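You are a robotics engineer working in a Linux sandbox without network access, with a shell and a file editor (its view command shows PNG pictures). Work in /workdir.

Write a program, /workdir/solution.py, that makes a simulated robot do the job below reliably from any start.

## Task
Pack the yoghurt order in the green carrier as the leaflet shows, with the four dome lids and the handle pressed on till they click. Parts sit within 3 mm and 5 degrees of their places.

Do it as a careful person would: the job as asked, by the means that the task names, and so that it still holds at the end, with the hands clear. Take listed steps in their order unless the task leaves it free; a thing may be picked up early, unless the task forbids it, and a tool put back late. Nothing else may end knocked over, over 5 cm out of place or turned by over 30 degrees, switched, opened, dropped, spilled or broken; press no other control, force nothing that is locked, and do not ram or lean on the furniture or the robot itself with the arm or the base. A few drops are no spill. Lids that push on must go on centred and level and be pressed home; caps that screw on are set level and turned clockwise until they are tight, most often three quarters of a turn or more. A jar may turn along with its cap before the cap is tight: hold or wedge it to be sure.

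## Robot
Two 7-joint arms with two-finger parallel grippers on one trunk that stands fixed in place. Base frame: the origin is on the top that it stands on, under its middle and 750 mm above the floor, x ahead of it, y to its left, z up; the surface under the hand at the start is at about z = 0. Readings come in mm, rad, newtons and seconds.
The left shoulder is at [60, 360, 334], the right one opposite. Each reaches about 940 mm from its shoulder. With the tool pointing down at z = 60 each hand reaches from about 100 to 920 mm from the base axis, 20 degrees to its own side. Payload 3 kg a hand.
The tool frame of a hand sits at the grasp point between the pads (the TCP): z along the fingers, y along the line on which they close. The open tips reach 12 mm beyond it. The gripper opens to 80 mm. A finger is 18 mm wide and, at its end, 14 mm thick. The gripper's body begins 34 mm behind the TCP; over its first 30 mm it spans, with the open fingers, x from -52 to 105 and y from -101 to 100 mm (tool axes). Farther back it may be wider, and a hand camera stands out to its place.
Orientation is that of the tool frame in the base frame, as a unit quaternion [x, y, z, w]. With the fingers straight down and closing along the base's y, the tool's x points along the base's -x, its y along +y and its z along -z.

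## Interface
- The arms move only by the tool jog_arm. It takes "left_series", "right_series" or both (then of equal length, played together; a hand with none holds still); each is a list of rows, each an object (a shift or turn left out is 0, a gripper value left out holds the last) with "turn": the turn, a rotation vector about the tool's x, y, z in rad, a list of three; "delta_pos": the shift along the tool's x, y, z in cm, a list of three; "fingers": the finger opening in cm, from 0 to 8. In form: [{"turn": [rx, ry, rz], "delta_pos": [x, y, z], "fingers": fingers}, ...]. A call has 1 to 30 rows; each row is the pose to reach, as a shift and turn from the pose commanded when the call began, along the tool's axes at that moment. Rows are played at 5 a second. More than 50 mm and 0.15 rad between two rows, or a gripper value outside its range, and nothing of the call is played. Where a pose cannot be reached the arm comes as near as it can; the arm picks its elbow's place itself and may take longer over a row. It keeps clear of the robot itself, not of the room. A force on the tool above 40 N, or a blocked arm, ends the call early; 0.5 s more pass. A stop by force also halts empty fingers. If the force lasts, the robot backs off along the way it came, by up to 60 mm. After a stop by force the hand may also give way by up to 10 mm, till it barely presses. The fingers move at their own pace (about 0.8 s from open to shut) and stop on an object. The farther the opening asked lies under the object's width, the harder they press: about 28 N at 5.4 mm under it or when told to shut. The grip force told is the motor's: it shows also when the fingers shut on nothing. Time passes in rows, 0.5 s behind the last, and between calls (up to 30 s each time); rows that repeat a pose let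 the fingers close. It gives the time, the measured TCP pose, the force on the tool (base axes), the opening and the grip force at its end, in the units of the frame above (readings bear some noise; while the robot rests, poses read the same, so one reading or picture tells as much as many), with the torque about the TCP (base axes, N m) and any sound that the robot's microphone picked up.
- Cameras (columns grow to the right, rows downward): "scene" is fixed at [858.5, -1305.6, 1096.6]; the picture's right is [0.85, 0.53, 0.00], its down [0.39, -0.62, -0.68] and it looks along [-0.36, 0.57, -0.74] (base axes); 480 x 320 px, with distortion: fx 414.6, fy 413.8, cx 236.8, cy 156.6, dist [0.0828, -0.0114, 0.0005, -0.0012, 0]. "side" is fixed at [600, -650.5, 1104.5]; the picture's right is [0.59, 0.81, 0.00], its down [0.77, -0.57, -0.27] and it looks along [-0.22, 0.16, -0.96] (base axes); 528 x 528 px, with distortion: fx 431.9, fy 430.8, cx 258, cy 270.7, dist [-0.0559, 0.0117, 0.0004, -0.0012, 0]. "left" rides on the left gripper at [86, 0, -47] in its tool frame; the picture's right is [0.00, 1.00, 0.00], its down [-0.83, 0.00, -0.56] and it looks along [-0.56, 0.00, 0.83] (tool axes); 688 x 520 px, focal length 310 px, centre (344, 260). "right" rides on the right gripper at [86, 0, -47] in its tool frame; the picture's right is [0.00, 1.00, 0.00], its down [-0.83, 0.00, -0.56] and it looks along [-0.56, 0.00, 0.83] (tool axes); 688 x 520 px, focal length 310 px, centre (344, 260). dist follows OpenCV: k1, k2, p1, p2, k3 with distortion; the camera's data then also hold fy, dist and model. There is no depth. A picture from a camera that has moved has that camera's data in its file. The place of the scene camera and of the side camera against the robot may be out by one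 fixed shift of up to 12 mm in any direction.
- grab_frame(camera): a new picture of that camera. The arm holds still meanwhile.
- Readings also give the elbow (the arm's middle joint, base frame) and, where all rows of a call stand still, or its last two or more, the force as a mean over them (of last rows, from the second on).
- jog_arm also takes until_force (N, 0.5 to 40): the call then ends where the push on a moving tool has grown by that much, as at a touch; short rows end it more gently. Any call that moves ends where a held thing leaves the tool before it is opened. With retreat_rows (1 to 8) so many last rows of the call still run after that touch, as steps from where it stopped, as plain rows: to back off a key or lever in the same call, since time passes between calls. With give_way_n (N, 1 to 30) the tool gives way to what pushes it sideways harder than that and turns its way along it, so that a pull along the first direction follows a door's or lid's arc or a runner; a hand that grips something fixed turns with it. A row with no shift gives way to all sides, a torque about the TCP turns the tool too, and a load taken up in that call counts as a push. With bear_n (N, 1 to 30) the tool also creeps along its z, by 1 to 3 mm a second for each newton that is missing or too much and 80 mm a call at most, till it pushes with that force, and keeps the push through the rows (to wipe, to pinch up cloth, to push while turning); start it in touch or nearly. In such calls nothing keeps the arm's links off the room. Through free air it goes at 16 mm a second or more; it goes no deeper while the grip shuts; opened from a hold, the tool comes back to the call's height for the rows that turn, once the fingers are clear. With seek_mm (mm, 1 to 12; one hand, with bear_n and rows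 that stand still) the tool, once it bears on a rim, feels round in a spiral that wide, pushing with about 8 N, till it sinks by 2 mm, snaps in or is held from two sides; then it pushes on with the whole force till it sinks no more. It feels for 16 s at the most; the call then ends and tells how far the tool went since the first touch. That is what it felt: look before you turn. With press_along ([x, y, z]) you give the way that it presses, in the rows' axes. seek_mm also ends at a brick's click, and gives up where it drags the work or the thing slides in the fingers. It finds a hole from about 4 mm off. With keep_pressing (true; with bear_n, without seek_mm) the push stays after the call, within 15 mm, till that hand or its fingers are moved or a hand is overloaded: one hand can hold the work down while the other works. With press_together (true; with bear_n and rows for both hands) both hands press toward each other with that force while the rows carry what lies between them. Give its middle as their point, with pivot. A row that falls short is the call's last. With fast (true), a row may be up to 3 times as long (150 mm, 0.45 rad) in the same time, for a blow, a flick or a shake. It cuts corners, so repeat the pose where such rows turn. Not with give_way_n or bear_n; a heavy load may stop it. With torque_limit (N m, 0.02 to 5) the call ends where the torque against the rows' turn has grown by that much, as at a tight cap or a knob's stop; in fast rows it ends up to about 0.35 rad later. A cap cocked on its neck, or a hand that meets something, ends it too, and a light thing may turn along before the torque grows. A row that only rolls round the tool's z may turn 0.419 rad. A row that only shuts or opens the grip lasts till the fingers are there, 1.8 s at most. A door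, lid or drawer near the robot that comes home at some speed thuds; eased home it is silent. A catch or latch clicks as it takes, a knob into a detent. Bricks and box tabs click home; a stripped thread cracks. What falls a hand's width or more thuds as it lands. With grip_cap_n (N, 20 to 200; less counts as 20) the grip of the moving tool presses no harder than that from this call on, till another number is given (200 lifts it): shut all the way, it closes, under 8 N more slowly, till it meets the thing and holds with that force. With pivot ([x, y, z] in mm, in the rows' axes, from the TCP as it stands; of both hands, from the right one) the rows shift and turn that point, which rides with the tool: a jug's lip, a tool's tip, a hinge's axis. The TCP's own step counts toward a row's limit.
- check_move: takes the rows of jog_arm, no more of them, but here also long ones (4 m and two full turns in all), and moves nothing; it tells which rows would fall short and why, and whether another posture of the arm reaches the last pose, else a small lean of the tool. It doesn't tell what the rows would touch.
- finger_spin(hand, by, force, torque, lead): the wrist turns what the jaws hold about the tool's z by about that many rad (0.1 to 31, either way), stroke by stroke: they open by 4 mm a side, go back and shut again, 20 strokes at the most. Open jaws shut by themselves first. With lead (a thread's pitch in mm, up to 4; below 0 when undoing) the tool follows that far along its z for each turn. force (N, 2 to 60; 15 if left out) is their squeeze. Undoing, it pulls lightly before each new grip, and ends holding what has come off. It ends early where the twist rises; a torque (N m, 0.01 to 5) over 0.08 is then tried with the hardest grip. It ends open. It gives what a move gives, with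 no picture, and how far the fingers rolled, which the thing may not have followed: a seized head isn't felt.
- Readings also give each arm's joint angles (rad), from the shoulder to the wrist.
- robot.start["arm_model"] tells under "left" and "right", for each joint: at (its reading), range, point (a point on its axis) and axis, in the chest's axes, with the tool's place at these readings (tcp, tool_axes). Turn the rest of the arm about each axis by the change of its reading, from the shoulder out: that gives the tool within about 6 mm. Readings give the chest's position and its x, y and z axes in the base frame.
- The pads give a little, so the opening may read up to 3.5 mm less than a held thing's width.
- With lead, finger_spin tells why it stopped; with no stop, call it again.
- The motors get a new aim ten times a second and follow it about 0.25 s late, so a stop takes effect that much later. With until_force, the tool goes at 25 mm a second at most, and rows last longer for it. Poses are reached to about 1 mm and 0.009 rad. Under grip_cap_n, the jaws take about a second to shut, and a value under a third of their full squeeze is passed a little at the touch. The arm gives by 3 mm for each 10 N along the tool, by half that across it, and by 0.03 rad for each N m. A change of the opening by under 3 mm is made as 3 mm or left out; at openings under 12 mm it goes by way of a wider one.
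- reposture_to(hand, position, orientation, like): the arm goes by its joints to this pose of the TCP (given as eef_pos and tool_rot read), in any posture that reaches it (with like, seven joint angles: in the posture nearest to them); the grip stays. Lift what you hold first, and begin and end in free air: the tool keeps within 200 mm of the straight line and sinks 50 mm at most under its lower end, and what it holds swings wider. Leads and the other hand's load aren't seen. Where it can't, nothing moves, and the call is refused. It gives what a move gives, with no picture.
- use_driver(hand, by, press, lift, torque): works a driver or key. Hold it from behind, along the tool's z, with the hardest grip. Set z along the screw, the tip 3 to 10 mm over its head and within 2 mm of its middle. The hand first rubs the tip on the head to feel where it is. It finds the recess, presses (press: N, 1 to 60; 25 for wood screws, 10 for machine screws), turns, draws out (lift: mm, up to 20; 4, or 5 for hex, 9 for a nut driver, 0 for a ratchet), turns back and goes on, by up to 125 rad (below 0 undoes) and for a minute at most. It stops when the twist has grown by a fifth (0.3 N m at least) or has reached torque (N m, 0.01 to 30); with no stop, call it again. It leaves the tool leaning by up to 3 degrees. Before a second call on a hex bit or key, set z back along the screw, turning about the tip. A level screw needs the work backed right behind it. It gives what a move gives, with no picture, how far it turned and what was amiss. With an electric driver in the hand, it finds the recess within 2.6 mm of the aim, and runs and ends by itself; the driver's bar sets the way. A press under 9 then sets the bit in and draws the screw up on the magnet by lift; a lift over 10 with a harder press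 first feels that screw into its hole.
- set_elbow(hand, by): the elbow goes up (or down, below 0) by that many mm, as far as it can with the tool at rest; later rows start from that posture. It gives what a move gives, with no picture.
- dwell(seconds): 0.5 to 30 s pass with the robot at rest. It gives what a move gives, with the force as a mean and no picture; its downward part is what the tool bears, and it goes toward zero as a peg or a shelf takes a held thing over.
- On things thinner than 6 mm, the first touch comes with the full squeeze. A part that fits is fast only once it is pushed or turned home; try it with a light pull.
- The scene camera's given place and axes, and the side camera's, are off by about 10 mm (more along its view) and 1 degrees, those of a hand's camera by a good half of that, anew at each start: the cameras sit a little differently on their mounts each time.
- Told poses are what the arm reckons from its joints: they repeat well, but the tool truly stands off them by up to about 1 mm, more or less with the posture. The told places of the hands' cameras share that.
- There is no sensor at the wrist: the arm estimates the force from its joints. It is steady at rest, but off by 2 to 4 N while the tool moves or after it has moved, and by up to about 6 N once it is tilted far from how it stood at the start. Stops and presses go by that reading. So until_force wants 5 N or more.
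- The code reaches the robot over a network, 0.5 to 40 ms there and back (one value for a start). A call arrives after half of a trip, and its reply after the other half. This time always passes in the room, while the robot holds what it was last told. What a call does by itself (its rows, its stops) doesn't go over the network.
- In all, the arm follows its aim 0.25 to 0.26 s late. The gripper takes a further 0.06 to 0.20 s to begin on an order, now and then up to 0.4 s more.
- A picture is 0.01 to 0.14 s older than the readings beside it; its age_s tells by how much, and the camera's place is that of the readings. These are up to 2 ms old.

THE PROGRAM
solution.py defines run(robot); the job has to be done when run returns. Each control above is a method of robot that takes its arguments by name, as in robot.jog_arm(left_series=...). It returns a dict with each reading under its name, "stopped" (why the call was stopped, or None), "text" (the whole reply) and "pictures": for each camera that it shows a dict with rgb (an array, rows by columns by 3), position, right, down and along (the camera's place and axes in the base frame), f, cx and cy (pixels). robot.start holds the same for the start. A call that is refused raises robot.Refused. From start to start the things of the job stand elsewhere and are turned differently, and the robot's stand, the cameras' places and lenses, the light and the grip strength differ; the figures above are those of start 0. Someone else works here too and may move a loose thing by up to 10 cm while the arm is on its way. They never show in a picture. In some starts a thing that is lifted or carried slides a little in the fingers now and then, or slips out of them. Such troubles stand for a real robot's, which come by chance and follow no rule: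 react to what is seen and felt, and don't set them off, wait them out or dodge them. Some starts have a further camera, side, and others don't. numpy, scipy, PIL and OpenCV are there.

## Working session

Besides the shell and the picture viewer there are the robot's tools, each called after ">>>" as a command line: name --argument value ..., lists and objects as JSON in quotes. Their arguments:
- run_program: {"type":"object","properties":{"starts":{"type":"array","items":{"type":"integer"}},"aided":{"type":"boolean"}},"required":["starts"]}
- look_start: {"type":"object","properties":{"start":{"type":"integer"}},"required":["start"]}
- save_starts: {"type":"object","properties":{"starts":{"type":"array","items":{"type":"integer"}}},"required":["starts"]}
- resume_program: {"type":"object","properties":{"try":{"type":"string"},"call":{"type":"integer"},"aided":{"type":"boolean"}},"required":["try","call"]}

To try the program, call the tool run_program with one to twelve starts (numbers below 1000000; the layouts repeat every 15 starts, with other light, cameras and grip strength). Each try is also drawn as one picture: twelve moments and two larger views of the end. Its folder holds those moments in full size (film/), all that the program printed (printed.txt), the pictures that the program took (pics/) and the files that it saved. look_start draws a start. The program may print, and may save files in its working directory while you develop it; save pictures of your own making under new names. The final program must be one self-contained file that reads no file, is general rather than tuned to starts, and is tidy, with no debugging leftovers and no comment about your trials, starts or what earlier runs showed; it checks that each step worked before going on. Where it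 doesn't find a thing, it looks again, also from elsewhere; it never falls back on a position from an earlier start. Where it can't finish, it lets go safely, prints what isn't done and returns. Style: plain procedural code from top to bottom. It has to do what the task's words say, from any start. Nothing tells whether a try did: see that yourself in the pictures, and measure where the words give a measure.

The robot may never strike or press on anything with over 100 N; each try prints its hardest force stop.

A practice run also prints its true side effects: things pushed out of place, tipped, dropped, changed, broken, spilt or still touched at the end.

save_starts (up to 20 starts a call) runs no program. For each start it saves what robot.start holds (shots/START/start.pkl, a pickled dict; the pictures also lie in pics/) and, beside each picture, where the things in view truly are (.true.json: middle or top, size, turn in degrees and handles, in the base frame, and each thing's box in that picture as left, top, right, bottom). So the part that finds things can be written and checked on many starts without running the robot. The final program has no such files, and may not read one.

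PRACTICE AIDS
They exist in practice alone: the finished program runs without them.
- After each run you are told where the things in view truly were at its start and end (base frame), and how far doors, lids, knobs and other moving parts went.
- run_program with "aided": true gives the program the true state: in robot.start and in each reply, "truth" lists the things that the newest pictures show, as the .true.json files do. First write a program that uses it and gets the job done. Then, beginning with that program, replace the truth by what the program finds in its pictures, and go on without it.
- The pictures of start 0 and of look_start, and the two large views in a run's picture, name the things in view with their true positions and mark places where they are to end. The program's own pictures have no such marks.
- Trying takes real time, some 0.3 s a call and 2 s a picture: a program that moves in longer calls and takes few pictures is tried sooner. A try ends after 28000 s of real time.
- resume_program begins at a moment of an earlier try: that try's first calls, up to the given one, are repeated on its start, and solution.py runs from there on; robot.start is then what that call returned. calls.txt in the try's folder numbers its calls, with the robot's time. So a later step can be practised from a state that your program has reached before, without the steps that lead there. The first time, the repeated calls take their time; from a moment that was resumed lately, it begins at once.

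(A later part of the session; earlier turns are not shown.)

```bash
cd /workdir; wc -l src/*.py; cat src/a_head.py src/b_geo.py src/c_arm.py
```

```text
   11 src/a_head.py
   58 src/b_geo.py
  186 src/c_arm.py
   76 src/d_move.py
  162 src/e_shape.py
  181 src/f_fit.py
  265 src/g_find.py
  188 src/h_plan.py
  140 src/i_see.py
  240 src/j_do.py
   41 src/k_job.py
 1548 total
"""Packs the yoghurt order with the right arm, guided by the camera on its hand.

Lengths are in mm. A pose is a 4 x 4 matrix in the base frame. A part's own frame sits in the
middle of its foot with z up. All that is known of the robot and the table is kept in one
dict, `world`.
"""
import cv2
import numpy as np
from scipy.spatial import ConvexHull, cKDTree
from scipy.spatial.transform import Rotation

# ---------------------------------------------------------------- poses

X, Y, Z = 0, 1, 2


def shift(x=0.0, y=0.0, z=0.0):
    pose = np.zeros(np.broadcast(x, y, z).shape + (4, 4)) + np.eye(4)
    pose[..., X, 3], pose[..., Y, 3], pose[..., Z, 3] = x, y, z
    return pose


def turn(axis, angle):
    i, j = (axis + 1) % 3, (axis + 2) % 3
    pose = np.zeros(np.shape(angle) + (4, 4)) + np.eye(4)
    pose[..., i, i] = pose[..., j, j] = np.cos(angle)
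    pose[..., j, i], pose[..., i, j] = np.sin(angle), -np.sin(angle)
    return pose


def stepped(pose, step, pivot=None):
    """The pose shifted by step[:3] and turned about a pivot by the rotation vector step[3:]."""
    pivot = pose[:3, 3] if pivot is None else pivot
    move = shift(*(pivot + step[:3]))
    move[:3, :3] = Rotation.from_rotvec(step[3:]).as_matrix()
    return move @ shift(*-pivot) @ pose


def between(start, end):
    """The shift and rotation vector that lead from one pose to another, in the first's axes."""
    move = np.linalg.inv(start) @ end
    return move[:3, 3], Rotation.from_matrix(move[:3, :3]).as_rotvec()


def carried(pose, points):
    return points @ np.swapaxes(pose[..., :3, :3], -1, -2) + pose[..., None, :3, 3]


def norm(vectors):
    return np.sqrt((vectors * vectors).sum(-1))


def tilt(pose):
    return np.degrees(np.arccos(np.clip(pose[..., Z, Z], -1, 1)))


def grid(*axes):
    return np.stack(np.meshgrid(*axes, indexing="ij"), -1).reshape(-1, len(axes))


def span(low, high, step):
    return np.linspace(low, high, int(np.ceil((high - low) / step)) + 1)


def pointing_down(yaw, lean):
    """Tool axes. At yaw 0 the camera is on the robot's side; a lean raises the camera's side."""
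    return turn(Z, np.radians(yaw)) @ turn(Y, np.pi + np.radians(lean))


# ---------------------------------------------------------------- the arm and its clearance

SHOULDER = np.array([60.0, -360.0, 334.0])
JOINT_LOW = np.array([-2.862, -1.728, -2.862, 0.105, -2.862, -0.576, -3.648])
JOINT_HIGH = np.array([2.862, 1.728, 2.862, 3.037, 2.862, 3.124, 2.077])
WRIST_ROLLS = np.linspace(-3.5, 1.95, 130)
ELBOW_LEAST_X, ELBOW_LEAST_Z = -100.0, 440.0  # a wall stands behind the arm, and the leaflet beside it
SELF_MARGIN = 40  # the robot keeps this far from itself
CAMERA = np.array([[0, -0.827, -0.562, 85.8], [1, 0, 0, 0], [0, -0.562, 0.827, -47.4], [0, 0, 0, 1]])


def arm_frames(joints):
    """Frames of the upper arm, the elbow, the wrist and the tool."""
    q = np.moveaxis(joints, -1, 0)
    upper = shift(*SHOULDER) @ turn(Z, q[0]) @ turn(Y, q[1]) @ turn(Z, q[2])
    elbow = upper @ shift(82.5, 0, 316) @ turn(Y, q[3])
    wrist = elbow @ shift(-82.5, 0, 384) @ turn(Z, q[4]) @ turn(Y, q[5])
    return upper, elbow, wrist, wrist @ shift(-88, 0, 207) @ turn(Z, q[6])


def postures(tool):
    """Joint angles that reach a tool pose, four for each wrist roll; NaN where there are none."""
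    wrist = tool[..., None, :, :] @ turn(Z, -WRIST_ROLLS) @ shift(88, 0, -207)
    axes, reach = wrist[..., :3, :3], wrist[..., :3, 3] - SHOULDER
    seen = np.einsum("...ij,...i->...j", axes, reach)
    upper, fore = np.hypot(82.5, 316), np.hypot(82.5, 384)
    found = []
    with np.errstate(invalid="ignore", divide="ignore"):
        inner = np.arccos((upper ** 2 + fore ** 2 - norm(reach) ** 2) / (2 * upper * fore))
        q4 = np.pi + np.arctan(82.5 / 316) + np.arctan(82.5 / 384) - inner
        across = 82.5 * np.cos(q4) - 316 * np.sin(q4) - 82.5
        along = 82.5 * np.sin(q4) + 316 * np.cos(q4) + 384
        for side in (1, -1):
            swing = np.arccos(along / np.hypot(seen[..., X], seen[..., Z]))
            q6 = (np.arctan2(-seen[..., X], seen[..., Z]) + side * swing + 2) % (2 * np.pi) - 2
            ahead = np.cos(q6) * seen[..., X] + np.sin(q6) * seen[..., Z]
            q5 = -np.arctan2(seen[..., Y] / across, ahead / across)
            m = axes @ (turn(Y, -q6) @ turn(Z, -q5) @ turn(Y, -q4))[..., :3, :3]
            for s in (1, -1):
                q1 = np.arctan2(s * m[..., Y, Z], s * m[..., X, Z])
                q3 = np.arctan2(s * m[..., Z, Y], -s * m[..., Z, X])
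                q2 = s * np.arccos(m[..., Z, Z])
                found.append(np.stack([q1, q2, q3, q4, q5, q6, WRIST_ROLLS + 0 * q4], -1))
    return np.concatenate(found, -2)


def joint_room(joints):
    return np.nan_to_num(np.minimum(joints - JOINT_LOW, JOINT_HIGH - joints), nan=-1.0)


def arm_room(world, joints):
    """How far the arm's links stay from the wall, the table, the things and the robot itself."""
    upper, elbow, wrist, tool = arm_frames(joints)
    upper_end = (upper @ shift(z=316))[..., :3, 3]
    wall = np.minimum(upper_end[..., X], elbow[..., X, 3]) - ELBOW_LEAST_X
    moving = np.concatenate([
        carried(elbow, np.array([[-82.5, 0, 200], [-82.5, 0, 290]])),
        carried(wrist, np.array([[0, 0, 0], [-88, 0, -25], [-88, 0, 60.0]])),
        carried(tool, np.array([[0, 65, -68], [0, -65, -68], [85, 0, -72], [0, 0, -15.0]]))], -2)
    radii = np.array([62, 70, 62, 52, 55, 42, 42, 32, 35])
    posts = np.array([[60, -360, z] for z in (40, 110, 180, 260, 334)]
                     + [[0, 0, z] for z in range(40, 800, 60)], float)
    housing = carried(shift(*SHOULDER) @ turn(Z, joints[..., 0]), np.array([[0, 88, 0], [0, -88, 0.0]]))
    links = np.concatenate([carried(upper, np.array([[0, 0, 90], [0, 0, 180.0]])), housing], -2)
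    to_links = norm(moving[..., None, :] - links[..., None, :, :]) - 50
    to_links[..., :2, :2] = np.inf
    own = np.minimum(norm(moving[..., None, :] - posts).min(-1) - 76, to_links.min(-1)) - SELF_MARGIN
    things = world["tree"].query(moving[..., :5, :])[0] - radii[:5]
    table = moving[..., :5, Z] - radii[:5] - world["floor"]
    return np.minimum.reduce([wall + 10, upper_end[..., Z] - ELBOW_LEAST_Z + 10,
                              (own - radii).min(-1), things.min(-1), table.min(-1)])


def hand_boxes(gap):
    """The hand as boxes in the tool frame, each from its low to its high corner; fingers first."""
    g = gap / 2
    finger = np.array([[[-9, g, -7], [9, g + 14, 12]], [[-10, g + 2, -16], [10, g + 19, -7]],
                       [[-11, g + 6, -36], [11, g + 27, -16]]])
    body = np.array([[[-22, -96, -50], [22, 96, -34]], [[-29, -103, -105], [29, 103, -44]],
                     [[-53, -19, -105], [-28, 19, -44]], [[28, -24, -105], [106, 24, -46]]])
    return np.concatenate([finger, finger * [1, -1, 1], body])


def box_corners(boxes):
    picks = grid([0, 1], [0, 1], [0, 1])
    return boxes[:, picks, [X, Y, Z]]


def hand_room(tools, boxes, cloud, floor):
    """For each tool pose, how far the boxes stay from the points of a cloud and from the floor."""
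    middles, halves = boxes.mean(1), np.abs(boxes[:, 1] - boxes[:, 0]) / 2
    corners = box_corners(boxes).reshape(-1, 3)
    low, high = corners.min(0) - 30, corners.max(0) + 30
    room = []
    for tool in tools.reshape(-1, 4, 4):
        points = (cloud - tool[:3, 3]) @ tool[:3, :3]
        points = points[((points > low) & (points < high)).all(1)]
        beyond = np.abs(points[:, None] - middles) - halves
        gaps = norm(np.maximum(beyond, 0)) + np.minimum(beyond.max(-1), 0)
        room.append(min(gaps.min(initial=30), carried(tool, corners)[:, Z].min() - floor))
    return np.reshape(room, tools.shape[:-2])


def best_posture(world, tools, near):
    """A posture at the first tool pose from which the others can be reached, and its cost."""
    joints = postures(tools)
    room = joint_room(joints)
    margin = np.minimum(room[0].min(-1), room[:, :, 3:].min((0, 2)))
    usable = np.flatnonzero(margin > 0.05)
    if len(usable) == 0:
        return None, np.inf
    joints, margin = joints[:, usable], margin[usable]
    clear = arm_room(world, joints).min(0)
    cost = (40 * np.maximum(0.25 - margin, 0) ** 2 / 0.25 + np.maximum(50 - clear, 0) / 20
            + 6 * (np.abs(joints[0, :, 4]) > 1.7) + sum(8 * (norm(joints[0] - other) < 0.5) for other in world["refused"])
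            + np.abs(joints[0]) @ [0.1, 0, 0.35, 0, 0.9, 0, 0] + np.abs(joints[0] - near).sum(-1) / 10)
    cost[clear < 10] = np.inf
    return joints[0, np.argmin(cost)], cost.min()


def way_is_clear(world, start, end):
    """Whether the arm can go straight from one posture to another, the tool staying fairly level."""
    share = np.linspace(0, 1, int(np.abs(end - start).max() / 0.06) + 3)[:, None]
    joints = start + share * (end - start)
    tools = arm_frames(joints)[3]
    path = tools[:, :3, 3]
    leans = 180 - tilt(tools)
    if (norm(path - path[0] - share * (path[-1] - path[0])).max() > 130
            or path[:, Z].min() < min(path[0, Z], path[-1, Z]) - 35
            or leans.max() > max(leans[0], leans[-1], 40) + 10):
        return False
    arm = arm_room(world, joints)
    if arm.min() < min(arm[0], arm[-1], 20) - 5:
        return False
    hand = hand_room(tools, moving_boxes(world), world["cloud"], world["floor"])
    ease = np.minimum(norm(path - path[0]) / 8 + hand[0], norm(path - path[-1]) / 8 + hand[-1]) - 3
    return (hand >= np.minimum(ease, 15)).all()


def find_way(world, goal, straight):
    """Postures to pass through to the goal posture, or None; the straight way only if that is allowed.

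    Ways are grown from both ends till two of them meet.
    """
    start = np.array(world["reading"]["right_joint angles"])
    if straight and way_is_clear(world, start, goal):
        return [goal]
    trees = [[start]], [[goal]]
    for attempt in range(500):
        ends = [tree[world["random"].integers(len(tree))][-1] for tree in trees]
        via = random_posture(world, *ends, min(0.4 + attempt / 60, 1.5))
        if via is None:
            continue
        links = [next((way + [via] for way in sorted(tree, key=lambda way: norm(way[-1] - via) + len(way) / 3)[:3]
                       if way_is_clear(world, way[-1], via)), None) for tree in trees]
        if all(links):
            return shortened(world, links[0] + links[1][-2::-1], straight)
        for tree, link in zip(trees, links):
            tree += [link] if link else []
    return None


def shortened(world, way, straight):
    """The way after its start, without the postures that can be left out."""
    for i in range(len(way) - 2, 0, -1):
        if (straight or len(way) > 3) and way_is_clear(world, way[i - 1], way[i + 1]):
            del way[i]
    return way[1:]


def random_posture(world, start, goal, spread):
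    """A posture in free air somewhere above the way between two others, or None."""
    random = world["random"]
    middle = start + random.uniform(0, 1) * (goal - start)
    tool = arm_frames(middle)[3]
    tool[Z, 3] = np.clip(tool[Z, 3], arm_frames(np.array([start, goal]))[3][:, Z, 3].min(), 350)
    lift = [30, 0, 60, 0, 0, 0] + random.normal(0, [40, 40, 35, 0.12, 0.12, 0.25])
    tool = stepped(tool, spread * lift)
    joints = postures(tool)
    joints = joints[joint_room(joints).min(-1) > 0.06]
    joints = joints[arm_room(world, joints) > 20]
    if len(joints) == 0 or hand_room(tool, moving_boxes(world), world["cloud"], world["floor"]) < 20:
        return None
    return joints[np.argmin(norm(joints - middle))]
```

```bash
cd /workdir; cat src/d_move.py src/e_shape.py src/f_fit.py
```

```text
# ---------------------------------------------------------------- moving


def note(world, reply):
    """Keeps a reply's readings, and tells whether its move ran to the end."""
    world["reading"] = reply
    world["clicks"] += "snap" in str(reply.get("heard", ""))
    shift_off, turn_off = between(world["aim"], tool_pose(world))
    arrived = not reply["stopped"] and norm(shift_off) < 2.5 and norm(turn_off) < 0.025
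    sprung = not reply["stopped"] and norm(np.array(reply["right_contact_force"])) > 7
    if not arrived and not sprung:
        world["aim"] = tool_pose(world)
    return arrived


def tool_pose(world, hand="right"):
    pose = shift(*world["reading"][hand + "_eef_pos"])
    pose[:3, :3] = Rotation.from_quat(world["reading"][hand + "_tool_rot"]).as_matrix()
    return pose


def finger_gap(world):
    return world["reading"]["right_finger_gap"]


def straight_rows(start, end, step):
    move, spin = between(start, end)
    count = int(min(max(norm(move) / step, norm(spin) / 0.12), 29)) + 1
    return [{"delta_pos": list(move * i / count / 10), "turn": list(spin * i / count)}
            for i in range(1, count + 1)]


def glide(world, target, step=25, **options):
    """Moves the tool along a straight line, and tells whether it got there."""
    rows = straight_rows(world["aim"], target, step)
    world["aim"] = target
    return note(world, world["robot"].jog_arm(right_series=rows, **options))


def set_fingers(world, gap, force=20):
    rows = [{"fingers": gap / 10}] * 2
    note(world, world["robot"].jog_arm(right_series=rows, grip_cap_n=force))


def swing(world, joints):
    """Moves the arm by its joints, and tells whether it got there. The robot may refuse the way."""
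    tool = arm_frames(joints)[3]
    reply = world["robot"].reposture_to(hand="right", position=list(tool[:3, 3]), like=list(joints),
                                        orientation=list(Rotation.from_matrix(tool[:3, :3]).as_quat()))
    world["aim"] = tool
    return note(world, reply)


def travel(world, goal):
    """Takes the arm through free air to a posture, and tells whether it got there."""
    for straight in (True, False, False):
        way = find_way(world, goal, straight)
        try:
            return way is not None and all(swing(world, joints) for joints in way)
        except world["robot"].Refused:
            trace("   REFUSED", np.array(world["reading"]["right_joint angles"]), way)
            continue
    world["refused"].append(goal)
    return False


def park_left_arm(world):
    """Takes the left hand up and away to its own side."""
    for place in (None, (500, 350)):
        start = tool_pose(world, "left")
        end = start.copy()
        end[:3, 3] = *(place or start[:2, 3]), 350
        note(world, world["robot"].jog_arm(left_series=straight_rows(start, end, 40)))
    return tool_pose(world, "left")[Y, 3] > 250


# ---------------------------------------------------------------- shapes of the things

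MAT_TOP = 8.0

# Round parts: the outline as (radius, height) from foot to top, and the circles that show as edges.
PROFILES = {
    "pot": [(21, 0), (27, 57), (29, 57), (29, 60)],
    "berry": [(23.5, 0), (23.5, 7), (28.5, 7), (28.5, 9), (25, 9), (25, 21.6)],
    "lid": [(31.4, 0), (31.4, 6.5), (28.5, 8.4), (26.5, 23.2)],
    "honey": [(17, 0), (17, 35), (16.4, 35), (16.4, 45)],
}
RINGS = {
    "pot": [(20.7, 0.6), (24.7, 34), (26.6, 53), (29, 57), (28.9, 59.3), (26.1, 60)],
    "berry": [(28.5, 7), (28.5, 9.2), (25.3, 9.3), (24.9, 21.6)],
    "lid": [(31.2, 0.3), (31.4, 6.4), (28.5, 8.4), (26.5, 23.3)],
    "honey": [(17, 0.9), (16.8, 35.8), (16.6, 43.8), (14.1, 45)],
}
PROFILES["granola"], RINGS["granola"] = PROFILES["berry"], RINGS["berry"]

# Flat parts stand in their x-z plane: their thickness, and the right half of their outline from the foot up.
PLATES = {
    "spoon": (2.0, [(4, 0), (4.8, 2), (4.25, 60), (5.2, 64.5), (9, 70.5), (11, 76), (12, 83), (11.3, 89.5),
                    (8.5, 95), (3.5, 99.5)]),
    "handle": (4.0, [(30, 0), (30, 26), (50, 26), (50, 130), (40, 140)]),
}
HANDLE_HOLE = [(36, 122), (36, 100)]

# Blocks: length, width, height, and their openings as (x, y, radius) or (x, y, half length, half width).
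POT_POCKETS = [(45 * i, 45 * j) for i in (1, -1) for j in (1, -1)]
HONEY_POCKETS = [(101, 0), (-101, 0)]
SPOON_SLOTS = [(101 * i, 55 * j) for i in (1, -1) for j in (1, -1)]
RACK_SLOTS = {"spoon": [(x, -30) for x in (-75, -25, 25, 75)], "handle": [(0, 30)]}
BLOCKS = {
    "carrier": (250, 170, 34, [(*p, 25.1) for p in POT_POCKETS] + [(*p, 17.7) for p in HONEY_POCKETS]
                + [(*p, 5.3, 1.7) for p in SPOON_SLOTS] + [(0, 0, 30.4, 2.25)]),
    "rack": (200, 96, 30, []),
}
CHAMFER = 1.6

# The leaflet is on a wedge that faces along its x. Its frame is in the middle of the lower edge.
LEAFLET_SLOPE, LEAFLET_WIDTH, LEAFLET_HEIGHT = np.radians(60), 420, 280
LEAFLET_LINES = (-210, -200, -67, 67, 200, 210)  # its sides, and the lines between its pictures


def centre(thing):
    return (thing["pose"] @ [0, 0, HEIGHTS[thing["kind"]] / 2, 1])[:3]


def circle(x, y, z, radius, count):
    """Points on a level circle, and its direction at each."""
    a = np.arange(count) * 2 * np.pi / count
    return (np.c_[x + radius * np.cos(a), y + radius * np.sin(a), z + 0 * a], np.c_[-np.sin(a), np.cos(a), 0 * a])


def line(start, end, step):
    count = max(round(norm(end - start) / step), 1)
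    share = (np.arange(count)[:, None] + 0.5) / count
    return start + share * (end - start), (end - start) / norm(end - start) + 0 * share


def joined(pieces):
    return tuple(np.concatenate(column) for column in zip(*pieces))


def polygon(corners, step):
    return joined([line(a, b, step) for a, b in zip(corners, np.roll(corners, -1, 0))])


def rectangle(x, y, z, a, b, step):
    return polygon(np.array([[x + a, y + b, z], [x - a, y + b, z], [x - a, y - b, z], [x + a, y - b, z]], float), step)


def mirrored(half):
    """The corners of a flat part's outline, from its right half."""
    return np.insert(np.vstack([half, np.multiply(half[::-1], [-1, 1])]).astype(float), Y, 0, 1)


def edges(kind, eye):
    """Points on the edges that show from an eye, and the edges' directions; all in the thing's frame."""
    if kind == "leaflet":
        top = LEAFLET_HEIGHT * np.array([-1 / np.tan(LEAFLET_SLOPE), 0, 1])
        return joined([line(0.1 * top + [0, y, 0], 0.7 * top + [0, y, 0], 8) for y in LEAFLET_LINES])
    if kind in BLOCKS:
        length, width, top, openings = BLOCKS[kind]
        return joined([rectangle(0, 0, top, length / 2, width / 2, 8)] + [
            circle(x, y, top - CHAMFER, size[0], 24) if len(size) == 1 else rectangle(x, y, top - CHAMFER, *size, 5)
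            for x, y, *size in openings])
    points, ways = plate_edges(kind, eye) if kind in PLATES else round_edges(kind, eye)
    shown = faces_eye(kind, points, eye) | (kind == "lid")
    return points[shown], ways[shown]


def plate_edges(kind, eye):
    """The outlines of both faces; seen edge-on, also the ends of the strip that shows."""
    thickness, half = PLATES[kind]
    loop, face = mirrored(half), np.array([0, thickness / 2, 0])
    points, ways = joined([polygon(loop, 4), line(loop[-1], loop[0], 1)] if kind == "spoon" else
                          [polygon(loop, 6), polygon(mirrored(HANDLE_HOLE), 6)])
    pieces = [(points + face, ways), (points - face, ways)]
    if abs(eye[Y]) < 0.2 * norm(eye):
        facing = np.cross(np.roll(loop, -1, 0) - loop, eye - loop)[:, Y] > 0
        pieces += [line(end - 0.7 * face, end + 0.7 * face, 0.4) for end in loop[facing != np.roll(facing, 1)]]
    return joined(pieces)


def round_edges(kind, eye):
    """The circles, and the sides as they show against the background."""
    pieces = [circle(0, 0, z, r, 36) for r, z in RINGS[kind]]
    profile = PROFILES[kind]
    for (r0, z0), (r1, z1) in zip(profile, profile[1:]):
        reach = r0 + (r1 - r0) / max(z1 - z0, 1e-6) * (eye[Z] - z0)
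        if z1 - z0 > 5 and abs(reach) < norm(eye[:2]):
            for a in np.arctan2(eye[Y], eye[X]) + np.arccos(reach / norm(eye[:2])) * np.array([1, -1]):
                out = np.array([np.cos(a), np.sin(a), 0])
                pieces.append(line(r0 * out + [0, 0, z0], r1 * out + [0, 0, z1], 3.5))
    return joined(pieces)


def faces_eye(kind, points, eye):
    """Which points of a part its own body does not hide. A face that is seen at a graze counts as hidden."""
    steps = np.array([0.7, 1.5, 3, 6, 10, 15, 21, 28, 36, 46, 58, 80])[:, None]
    probes = points + steps[..., None] * (eye - points) / norm(eye - points)[:, None]
    thickness, half = PLATES.get(kind) or (0, PROFILES[kind])
    radii, levels = np.transpose(half)
    solid = np.interp(probes[..., Z], levels, radii, left=0, right=0)
    if thickness:
        return ((np.abs(probes[..., X]) > solid - 0.2) | (np.abs(probes[..., Y]) > thickness / 2 + steps / 16)).all(0)
    return (norm(probes[..., :2]) > solid - 0.5).all(0)


def surface(kind):
    """Points all over a thing's surface, in its frame."""
    if kind == "leaflet":
        points = grid(span(0, 1, 0.1), span(-0.5, 0.5, 0.025), span(0, 1, 0.04))
        back, side, level = points[(points[:, X] == 0) | (np.abs(points[:, Y]) == 0.5)].T
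        depth = LEAFLET_HEIGHT / np.tan(LEAFLET_SLOPE)
        return np.c_[-depth * (level + back * (1 - level)), LEAFLET_WIDTH * side, LEAFLET_HEIGHT * level]
    if kind in BLOCKS:
        length, width, top, _ = BLOCKS[kind]
        return np.vstack([grid(span(-length / 2, length / 2, 11), span(-width / 2, width / 2, 11), [top])]
                         + [rectangle(0, 0, z, length / 2, width / 2, 8)[0] for z in span(0, top, 12)])
    if kind in PLATES:
        thickness, half = PLATES[kind]
        return np.vstack([polygon(mirrored(half) * [share, 1, 1] + [0, y, 0], 6)[0] for y in (thickness / 2, -thickness / 2)
                          for share in span(0, 1, 12 / np.max(half, 0)[0])[1:]])
    radii, levels = np.transpose(PROFILES[kind])
    bands = [(np.interp(z, levels, radii), z) for z in span(0, levels[-1], 11)[1:-1]]
    tops = [(r, levels[-1]) for r in span(0, radii[-1], 11)[:-1]]
    return np.vstack([circle(0, 0, z, r, int(r) + 2)[0] for r, z in PROFILES[kind] + bands + tops])


def hull_planes(points):
    return np.unique(ConvexHull(points).equations.round(3), axis=0)


KINDS = [*PROFILES, *PLATES, *BLOCKS, "leaflet"]
SURFACES = {kind: surface(kind) for kind in KINDS}
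HEIGHTS = {kind: SURFACES[kind][:, Z].max() for kind in KINDS}
HULLS = {kind: hull_planes(np.vstack([circle(0, 0, z, r + 0.5, 12)[0] for r, z in PROFILES[kind]])
                           if kind in PROFILES else SURFACES[kind]) for kind in KINDS}


# ---------------------------------------------------------------- pictures, and fitting shapes to them


def make_view(picture, gap):
    """A picture of the hand camera with its edge map and the tool's pose."""
    told = shift(*picture["position"])
    told[:3, :3] = Rotation.from_matrix(np.c_[picture["right"], picture["down"], picture["along"]]).as_matrix()
    colour = cv2.GaussianBlur(picture["rgb"].astype(np.float32), (0, 0), 0.7)
    across, down = cv2.Sobel(np.sqrt(colour + 8), -1, 1, 0), cv2.Sobel(np.sqrt(colour + 8), -1, 0, 1)
    tensor = np.dstack([(across * across).sum(2), (across * down).sum(2), (down * down).sum(2)])
    tensor /= np.percentile(tensor[..., 0] + tensor[..., 2], 35) + 0.1
    lens = picture["f"], np.array([picture["cx"], picture["cy"]]) - 0.5
    view = dict(rgb=picture["rgb"], colour=colour, tensor=tensor, lens=lens, tool=told @ np.linalg.inv(CAMERA), held=[])
    free = np.zeros(colour.shape[:2], np.uint8)
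    free[4:-4, 4:-4] = 1
    for corners in box_corners(hand_boxes(gap)[:6]):
        outline = cv2.convexHull(pixels(view, carried(np.linalg.inv(CAMERA), corners)).astype(np.int32))
        cv2.fillConvexPoly(free, outline, 0)
    view["free"] = cv2.erode(free, np.ones((13, 13), np.uint8), borderValue=1)
    return view


def grab(world):
    return world["robot"].grab_frame(camera="right")["pictures"]["right"]


def look(world):
    view = make_view(grab(world), finger_gap(world))
    if world["held"]:
        view["held"] = [dict(world["held"], pose=view["tool"] @ world["in_hand"])]
    return view


def camera_pose(world, view):
    return view["tool"] @ world["mount"]


def pixels(view, seen):
    focal, middle = view["lens"]
    return focal * seen[..., :2] / np.maximum(seen[..., 2:], 1) + middle


def project(world, view, points):
    return pixels(view, carried(np.linalg.inv(camera_pose(world, view)), points))


def sample(image, places, how=cv2.INTER_LINEAR):
    """An image's values at a table of pixel places; zero outside."""
    return cv2.remap(image, np.clip(places, -9, 9999).astype(np.float32), None, how)


def in_sight(world, view, points, others):
    """Which points lie in the picture and behind neither the fingers nor other things."""
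    shown = sample(view["free"], project(world, view, points)[None], cv2.INTER_NEAREST)[0] > 0
    eye = camera_pose(world, view)[:3, 3]
    for other in others + view["held"]:
        planes = HULLS[other["kind"]] @ np.linalg.inv(other["pose"])
        start, rate = points @ planes[:, :3].T + planes[:, 3], (eye - points) @ planes[:, :3].T
        cut = -start / np.where(np.abs(rate) < 1e-9, 1e-9, rate)
        enters, leaves = np.where(rate < 0, cut, 0).max(1), np.where(rate >= 0, cut, 1).min(1)
        shown &= np.maximum(enters, 0) >= leaves
    return shown


def measure(world, view, thing, others, reach):
    """For each edge point in sight: the picture's edges across it, and how motions shift it.

    The first is a table of edge strength (0 to 1) in quarter pixels, up to reach pixels to both
    sides. The second is in pixels for each step of the thing (6) and of the camera (6).
    """
    camera = camera_pose(world, view)
    points, ways = edges(thing["kind"], (np.linalg.inv(thing["pose"]) @ camera)[:3, 3])
    points, ways = carried(thing["pose"], points), ways @ thing["pose"][:3, :3].T
    shown = in_sight(world, view, points, others)
    if shown.sum() < 8:
        return np.zeros((0, 8 * reach + 1)), np.zeros((0, 12))
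    points, ways = points[shown], ways[shown]
    seen = carried(np.linalg.inv(camera), points)
    places = pixels(view, seen)
    normals = (project(world, view, points + ways / 10) - places) @ [[0, 1], [-1, 0]]
    normals /= norm(normals)[:, None] + 1e-9
    offsets = np.arange(-4 * reach - 1, 4 * reach + 2) / 4
    tensor = sample(view["tensor"], places[:, None] + offsets[:, None] * normals[:, None], cv2.INTER_LANCZOS4)
    u, v = normals[:, :1], normals[:, 1:]
    energy = u * u * tensor[..., 0] + 2 * u * v * tensor[..., 1] + v * v * tensor[..., 2]
    total = np.maximum(tensor[..., 0] + tensor[..., 2], 0)
    strength = np.maximum(4 * energy - 3 * total, 0) / (total + 6) * (0.7 + 0.3 * total / (total + 150))
    peaks = (energy[:, 1:-1] > energy[:, :-2]) & (energy[:, 1:-1] >= energy[:, 2:])
    pull = np.c_[normals, -(normals * seen[:, :2]).sum(1) / seen[:, Z]] * view["lens"][0] / seen[:, 2:]
    outside = pull @ camera[:3, :3].T
    slopes = np.c_[outside, np.cross(points - centre(thing), outside), -pull, -np.cross(seen, pull)]
    return np.minimum(strength[:, 1:-1], 1) * peaks, slopes


def smeared(table, width):
    """Each entry raised to the best of its neighbours along the row, the farther ones counting less."""
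    best = table.copy()
    for step in range(1, min(int(10 * width), table.shape[1])):
        fade = np.exp(-0.5 * (step / 4 / width) ** 2)
        np.maximum(best[:, step:], fade * table[:, :-step], out=best[:, step:])
        np.maximum(best[:, :-step], fade * table[:, step:], out=best[:, :-step])
    return best


def neighbours(world, thing):
    """The things that may hide part of this one."""
    return [other for other in world["things"] if other is not thing and other is not world["held"]
            and other["kind"] != "leaflet" and norm(centre(other) - centre(thing)) < 260]


def scored(world, thing, views, others):
    """The thing with its number of edge points in sight, and the share of them that the views bear out."""
    table = joined([measure(world, view, thing, others, 3) for view in views])[0]
    return dict(thing, score=smeared(table, 0.8)[:, 12].sum() / (len(table) + 4), points=len(table))


def fit(world, thing, views, spread, axes=None, others=None, mount_spread=(0,) * 6):
    """The thing moved to where its edges best meet those in the views, with a score from 0 to 1.

    spread tells how far its pose may be off along and about the axes, its own if none are given
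    (mm, degrees), and mount_spread the same for the camera on the hand, which is corrected as well.
    """
    others = neighbours(world, thing) if others is None else others
    axes = thing["pose"][:3, :3] if axes is None else axes
    thing = dict(thing, score=0.0, points=0)
    basis = np.diag(np.r_[spread, mount_spread] * np.tile(np.repeat([1, np.pi / 180], 3), 2))
    basis[:3], basis[3:6] = axes @ basis[:3], axes @ basis[3:6]
    basis = basis[:, basis.any(0)]
    taken = np.zeros(basis.shape[1])
    for scale, width in ((1, 0), (0.4, 0), (0.15, 0), (0, 1.2), (0, 0.8), (0, 0.6)):
        reach = 3
        if scale:
            slopes = joined([measure(world, view, thing, others, 1) for view in views])[1] @ basis
            reach += int(min(2.5 * scale * norm(slopes).mean(), 45)) if len(slopes) else 0
        table, slopes = joined([measure(world, view, thing, others, reach) for view in views])
        if len(table) == 0:
            return thing
        if scale:
            step = coarse_step(world["random"], table, slopes @ basis, taken, scale)
        else:
            step = fine_step(table, slopes @ basis, taken, width)
        taken += step
        thing["pose"] = stepped(thing["pose"], basis[:6] @ step, centre(thing))
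        world["mount"] = world["mount"] @ stepped(np.eye(4), basis[6:] @ step)
    return scored(world, thing, views, others)


def best_fit(world, thing, poses, views, spread, axes=None, others=None):
    """The best of the fits that begin at several poses."""
    fits = [fit(world, dict(thing, pose=pose), views, spread, axes, others) for pose in poses]
    return max(fits, key=lambda seen: seen["score"])


def coarse_step(random, table, slopes, taken, scale):
    """Tries many steps at random, closing in on the one that brings most edge points onto edges."""
    rows = random.permutation(len(table))[:260]
    table, slopes = table[rows], slopes[rows]
    middle = table.shape[1] // 2
    mean, cover = np.zeros(len(taken)), scale ** 2 * np.eye(len(taken))
    for _ in range(5):
        width = np.sqrt(((slopes @ cover) * slopes).sum(1).mean()) / 5 + 0.6
        wide = np.pad(smeared(table, min(width, 3)), ((0, 0), (1, 1)))
        steps = random.multivariate_normal(mean, 1.3 * cover + 1e-6 * np.eye(len(taken)), 700)
        columns = np.clip(4 * steps @ slopes.T + middle + 1.5, 0, wide.shape[1] - 1).astype(int)
        gain = wide[np.arange(len(wide)), columns].mean(1) - 0.006 * norm(taken + steps) ** 2
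        best = steps[np.argsort(-gain)[:25]]
        mean, cover = best[:8].mean(0), np.atleast_2d(np.cov(best.T))
    return mean


def fine_step(table, slopes, taken, width):
    """A least-squares step that takes each edge point to its nearest good edge."""
    offsets = (np.arange(table.shape[1]) - table.shape[1] // 2) / 4
    step = np.zeros(len(taken))
    for _ in range(3):
        fits = table * np.exp(-0.5 * ((offsets - (slopes @ step)[:, None]) / width) ** 2)
        weighted = slopes.T * fits.max(1)
        step = np.linalg.solve(weighted @ slopes + np.eye(len(taken)), weighted @ offsets[fits.argmax(1)] - taken)
    return step
```

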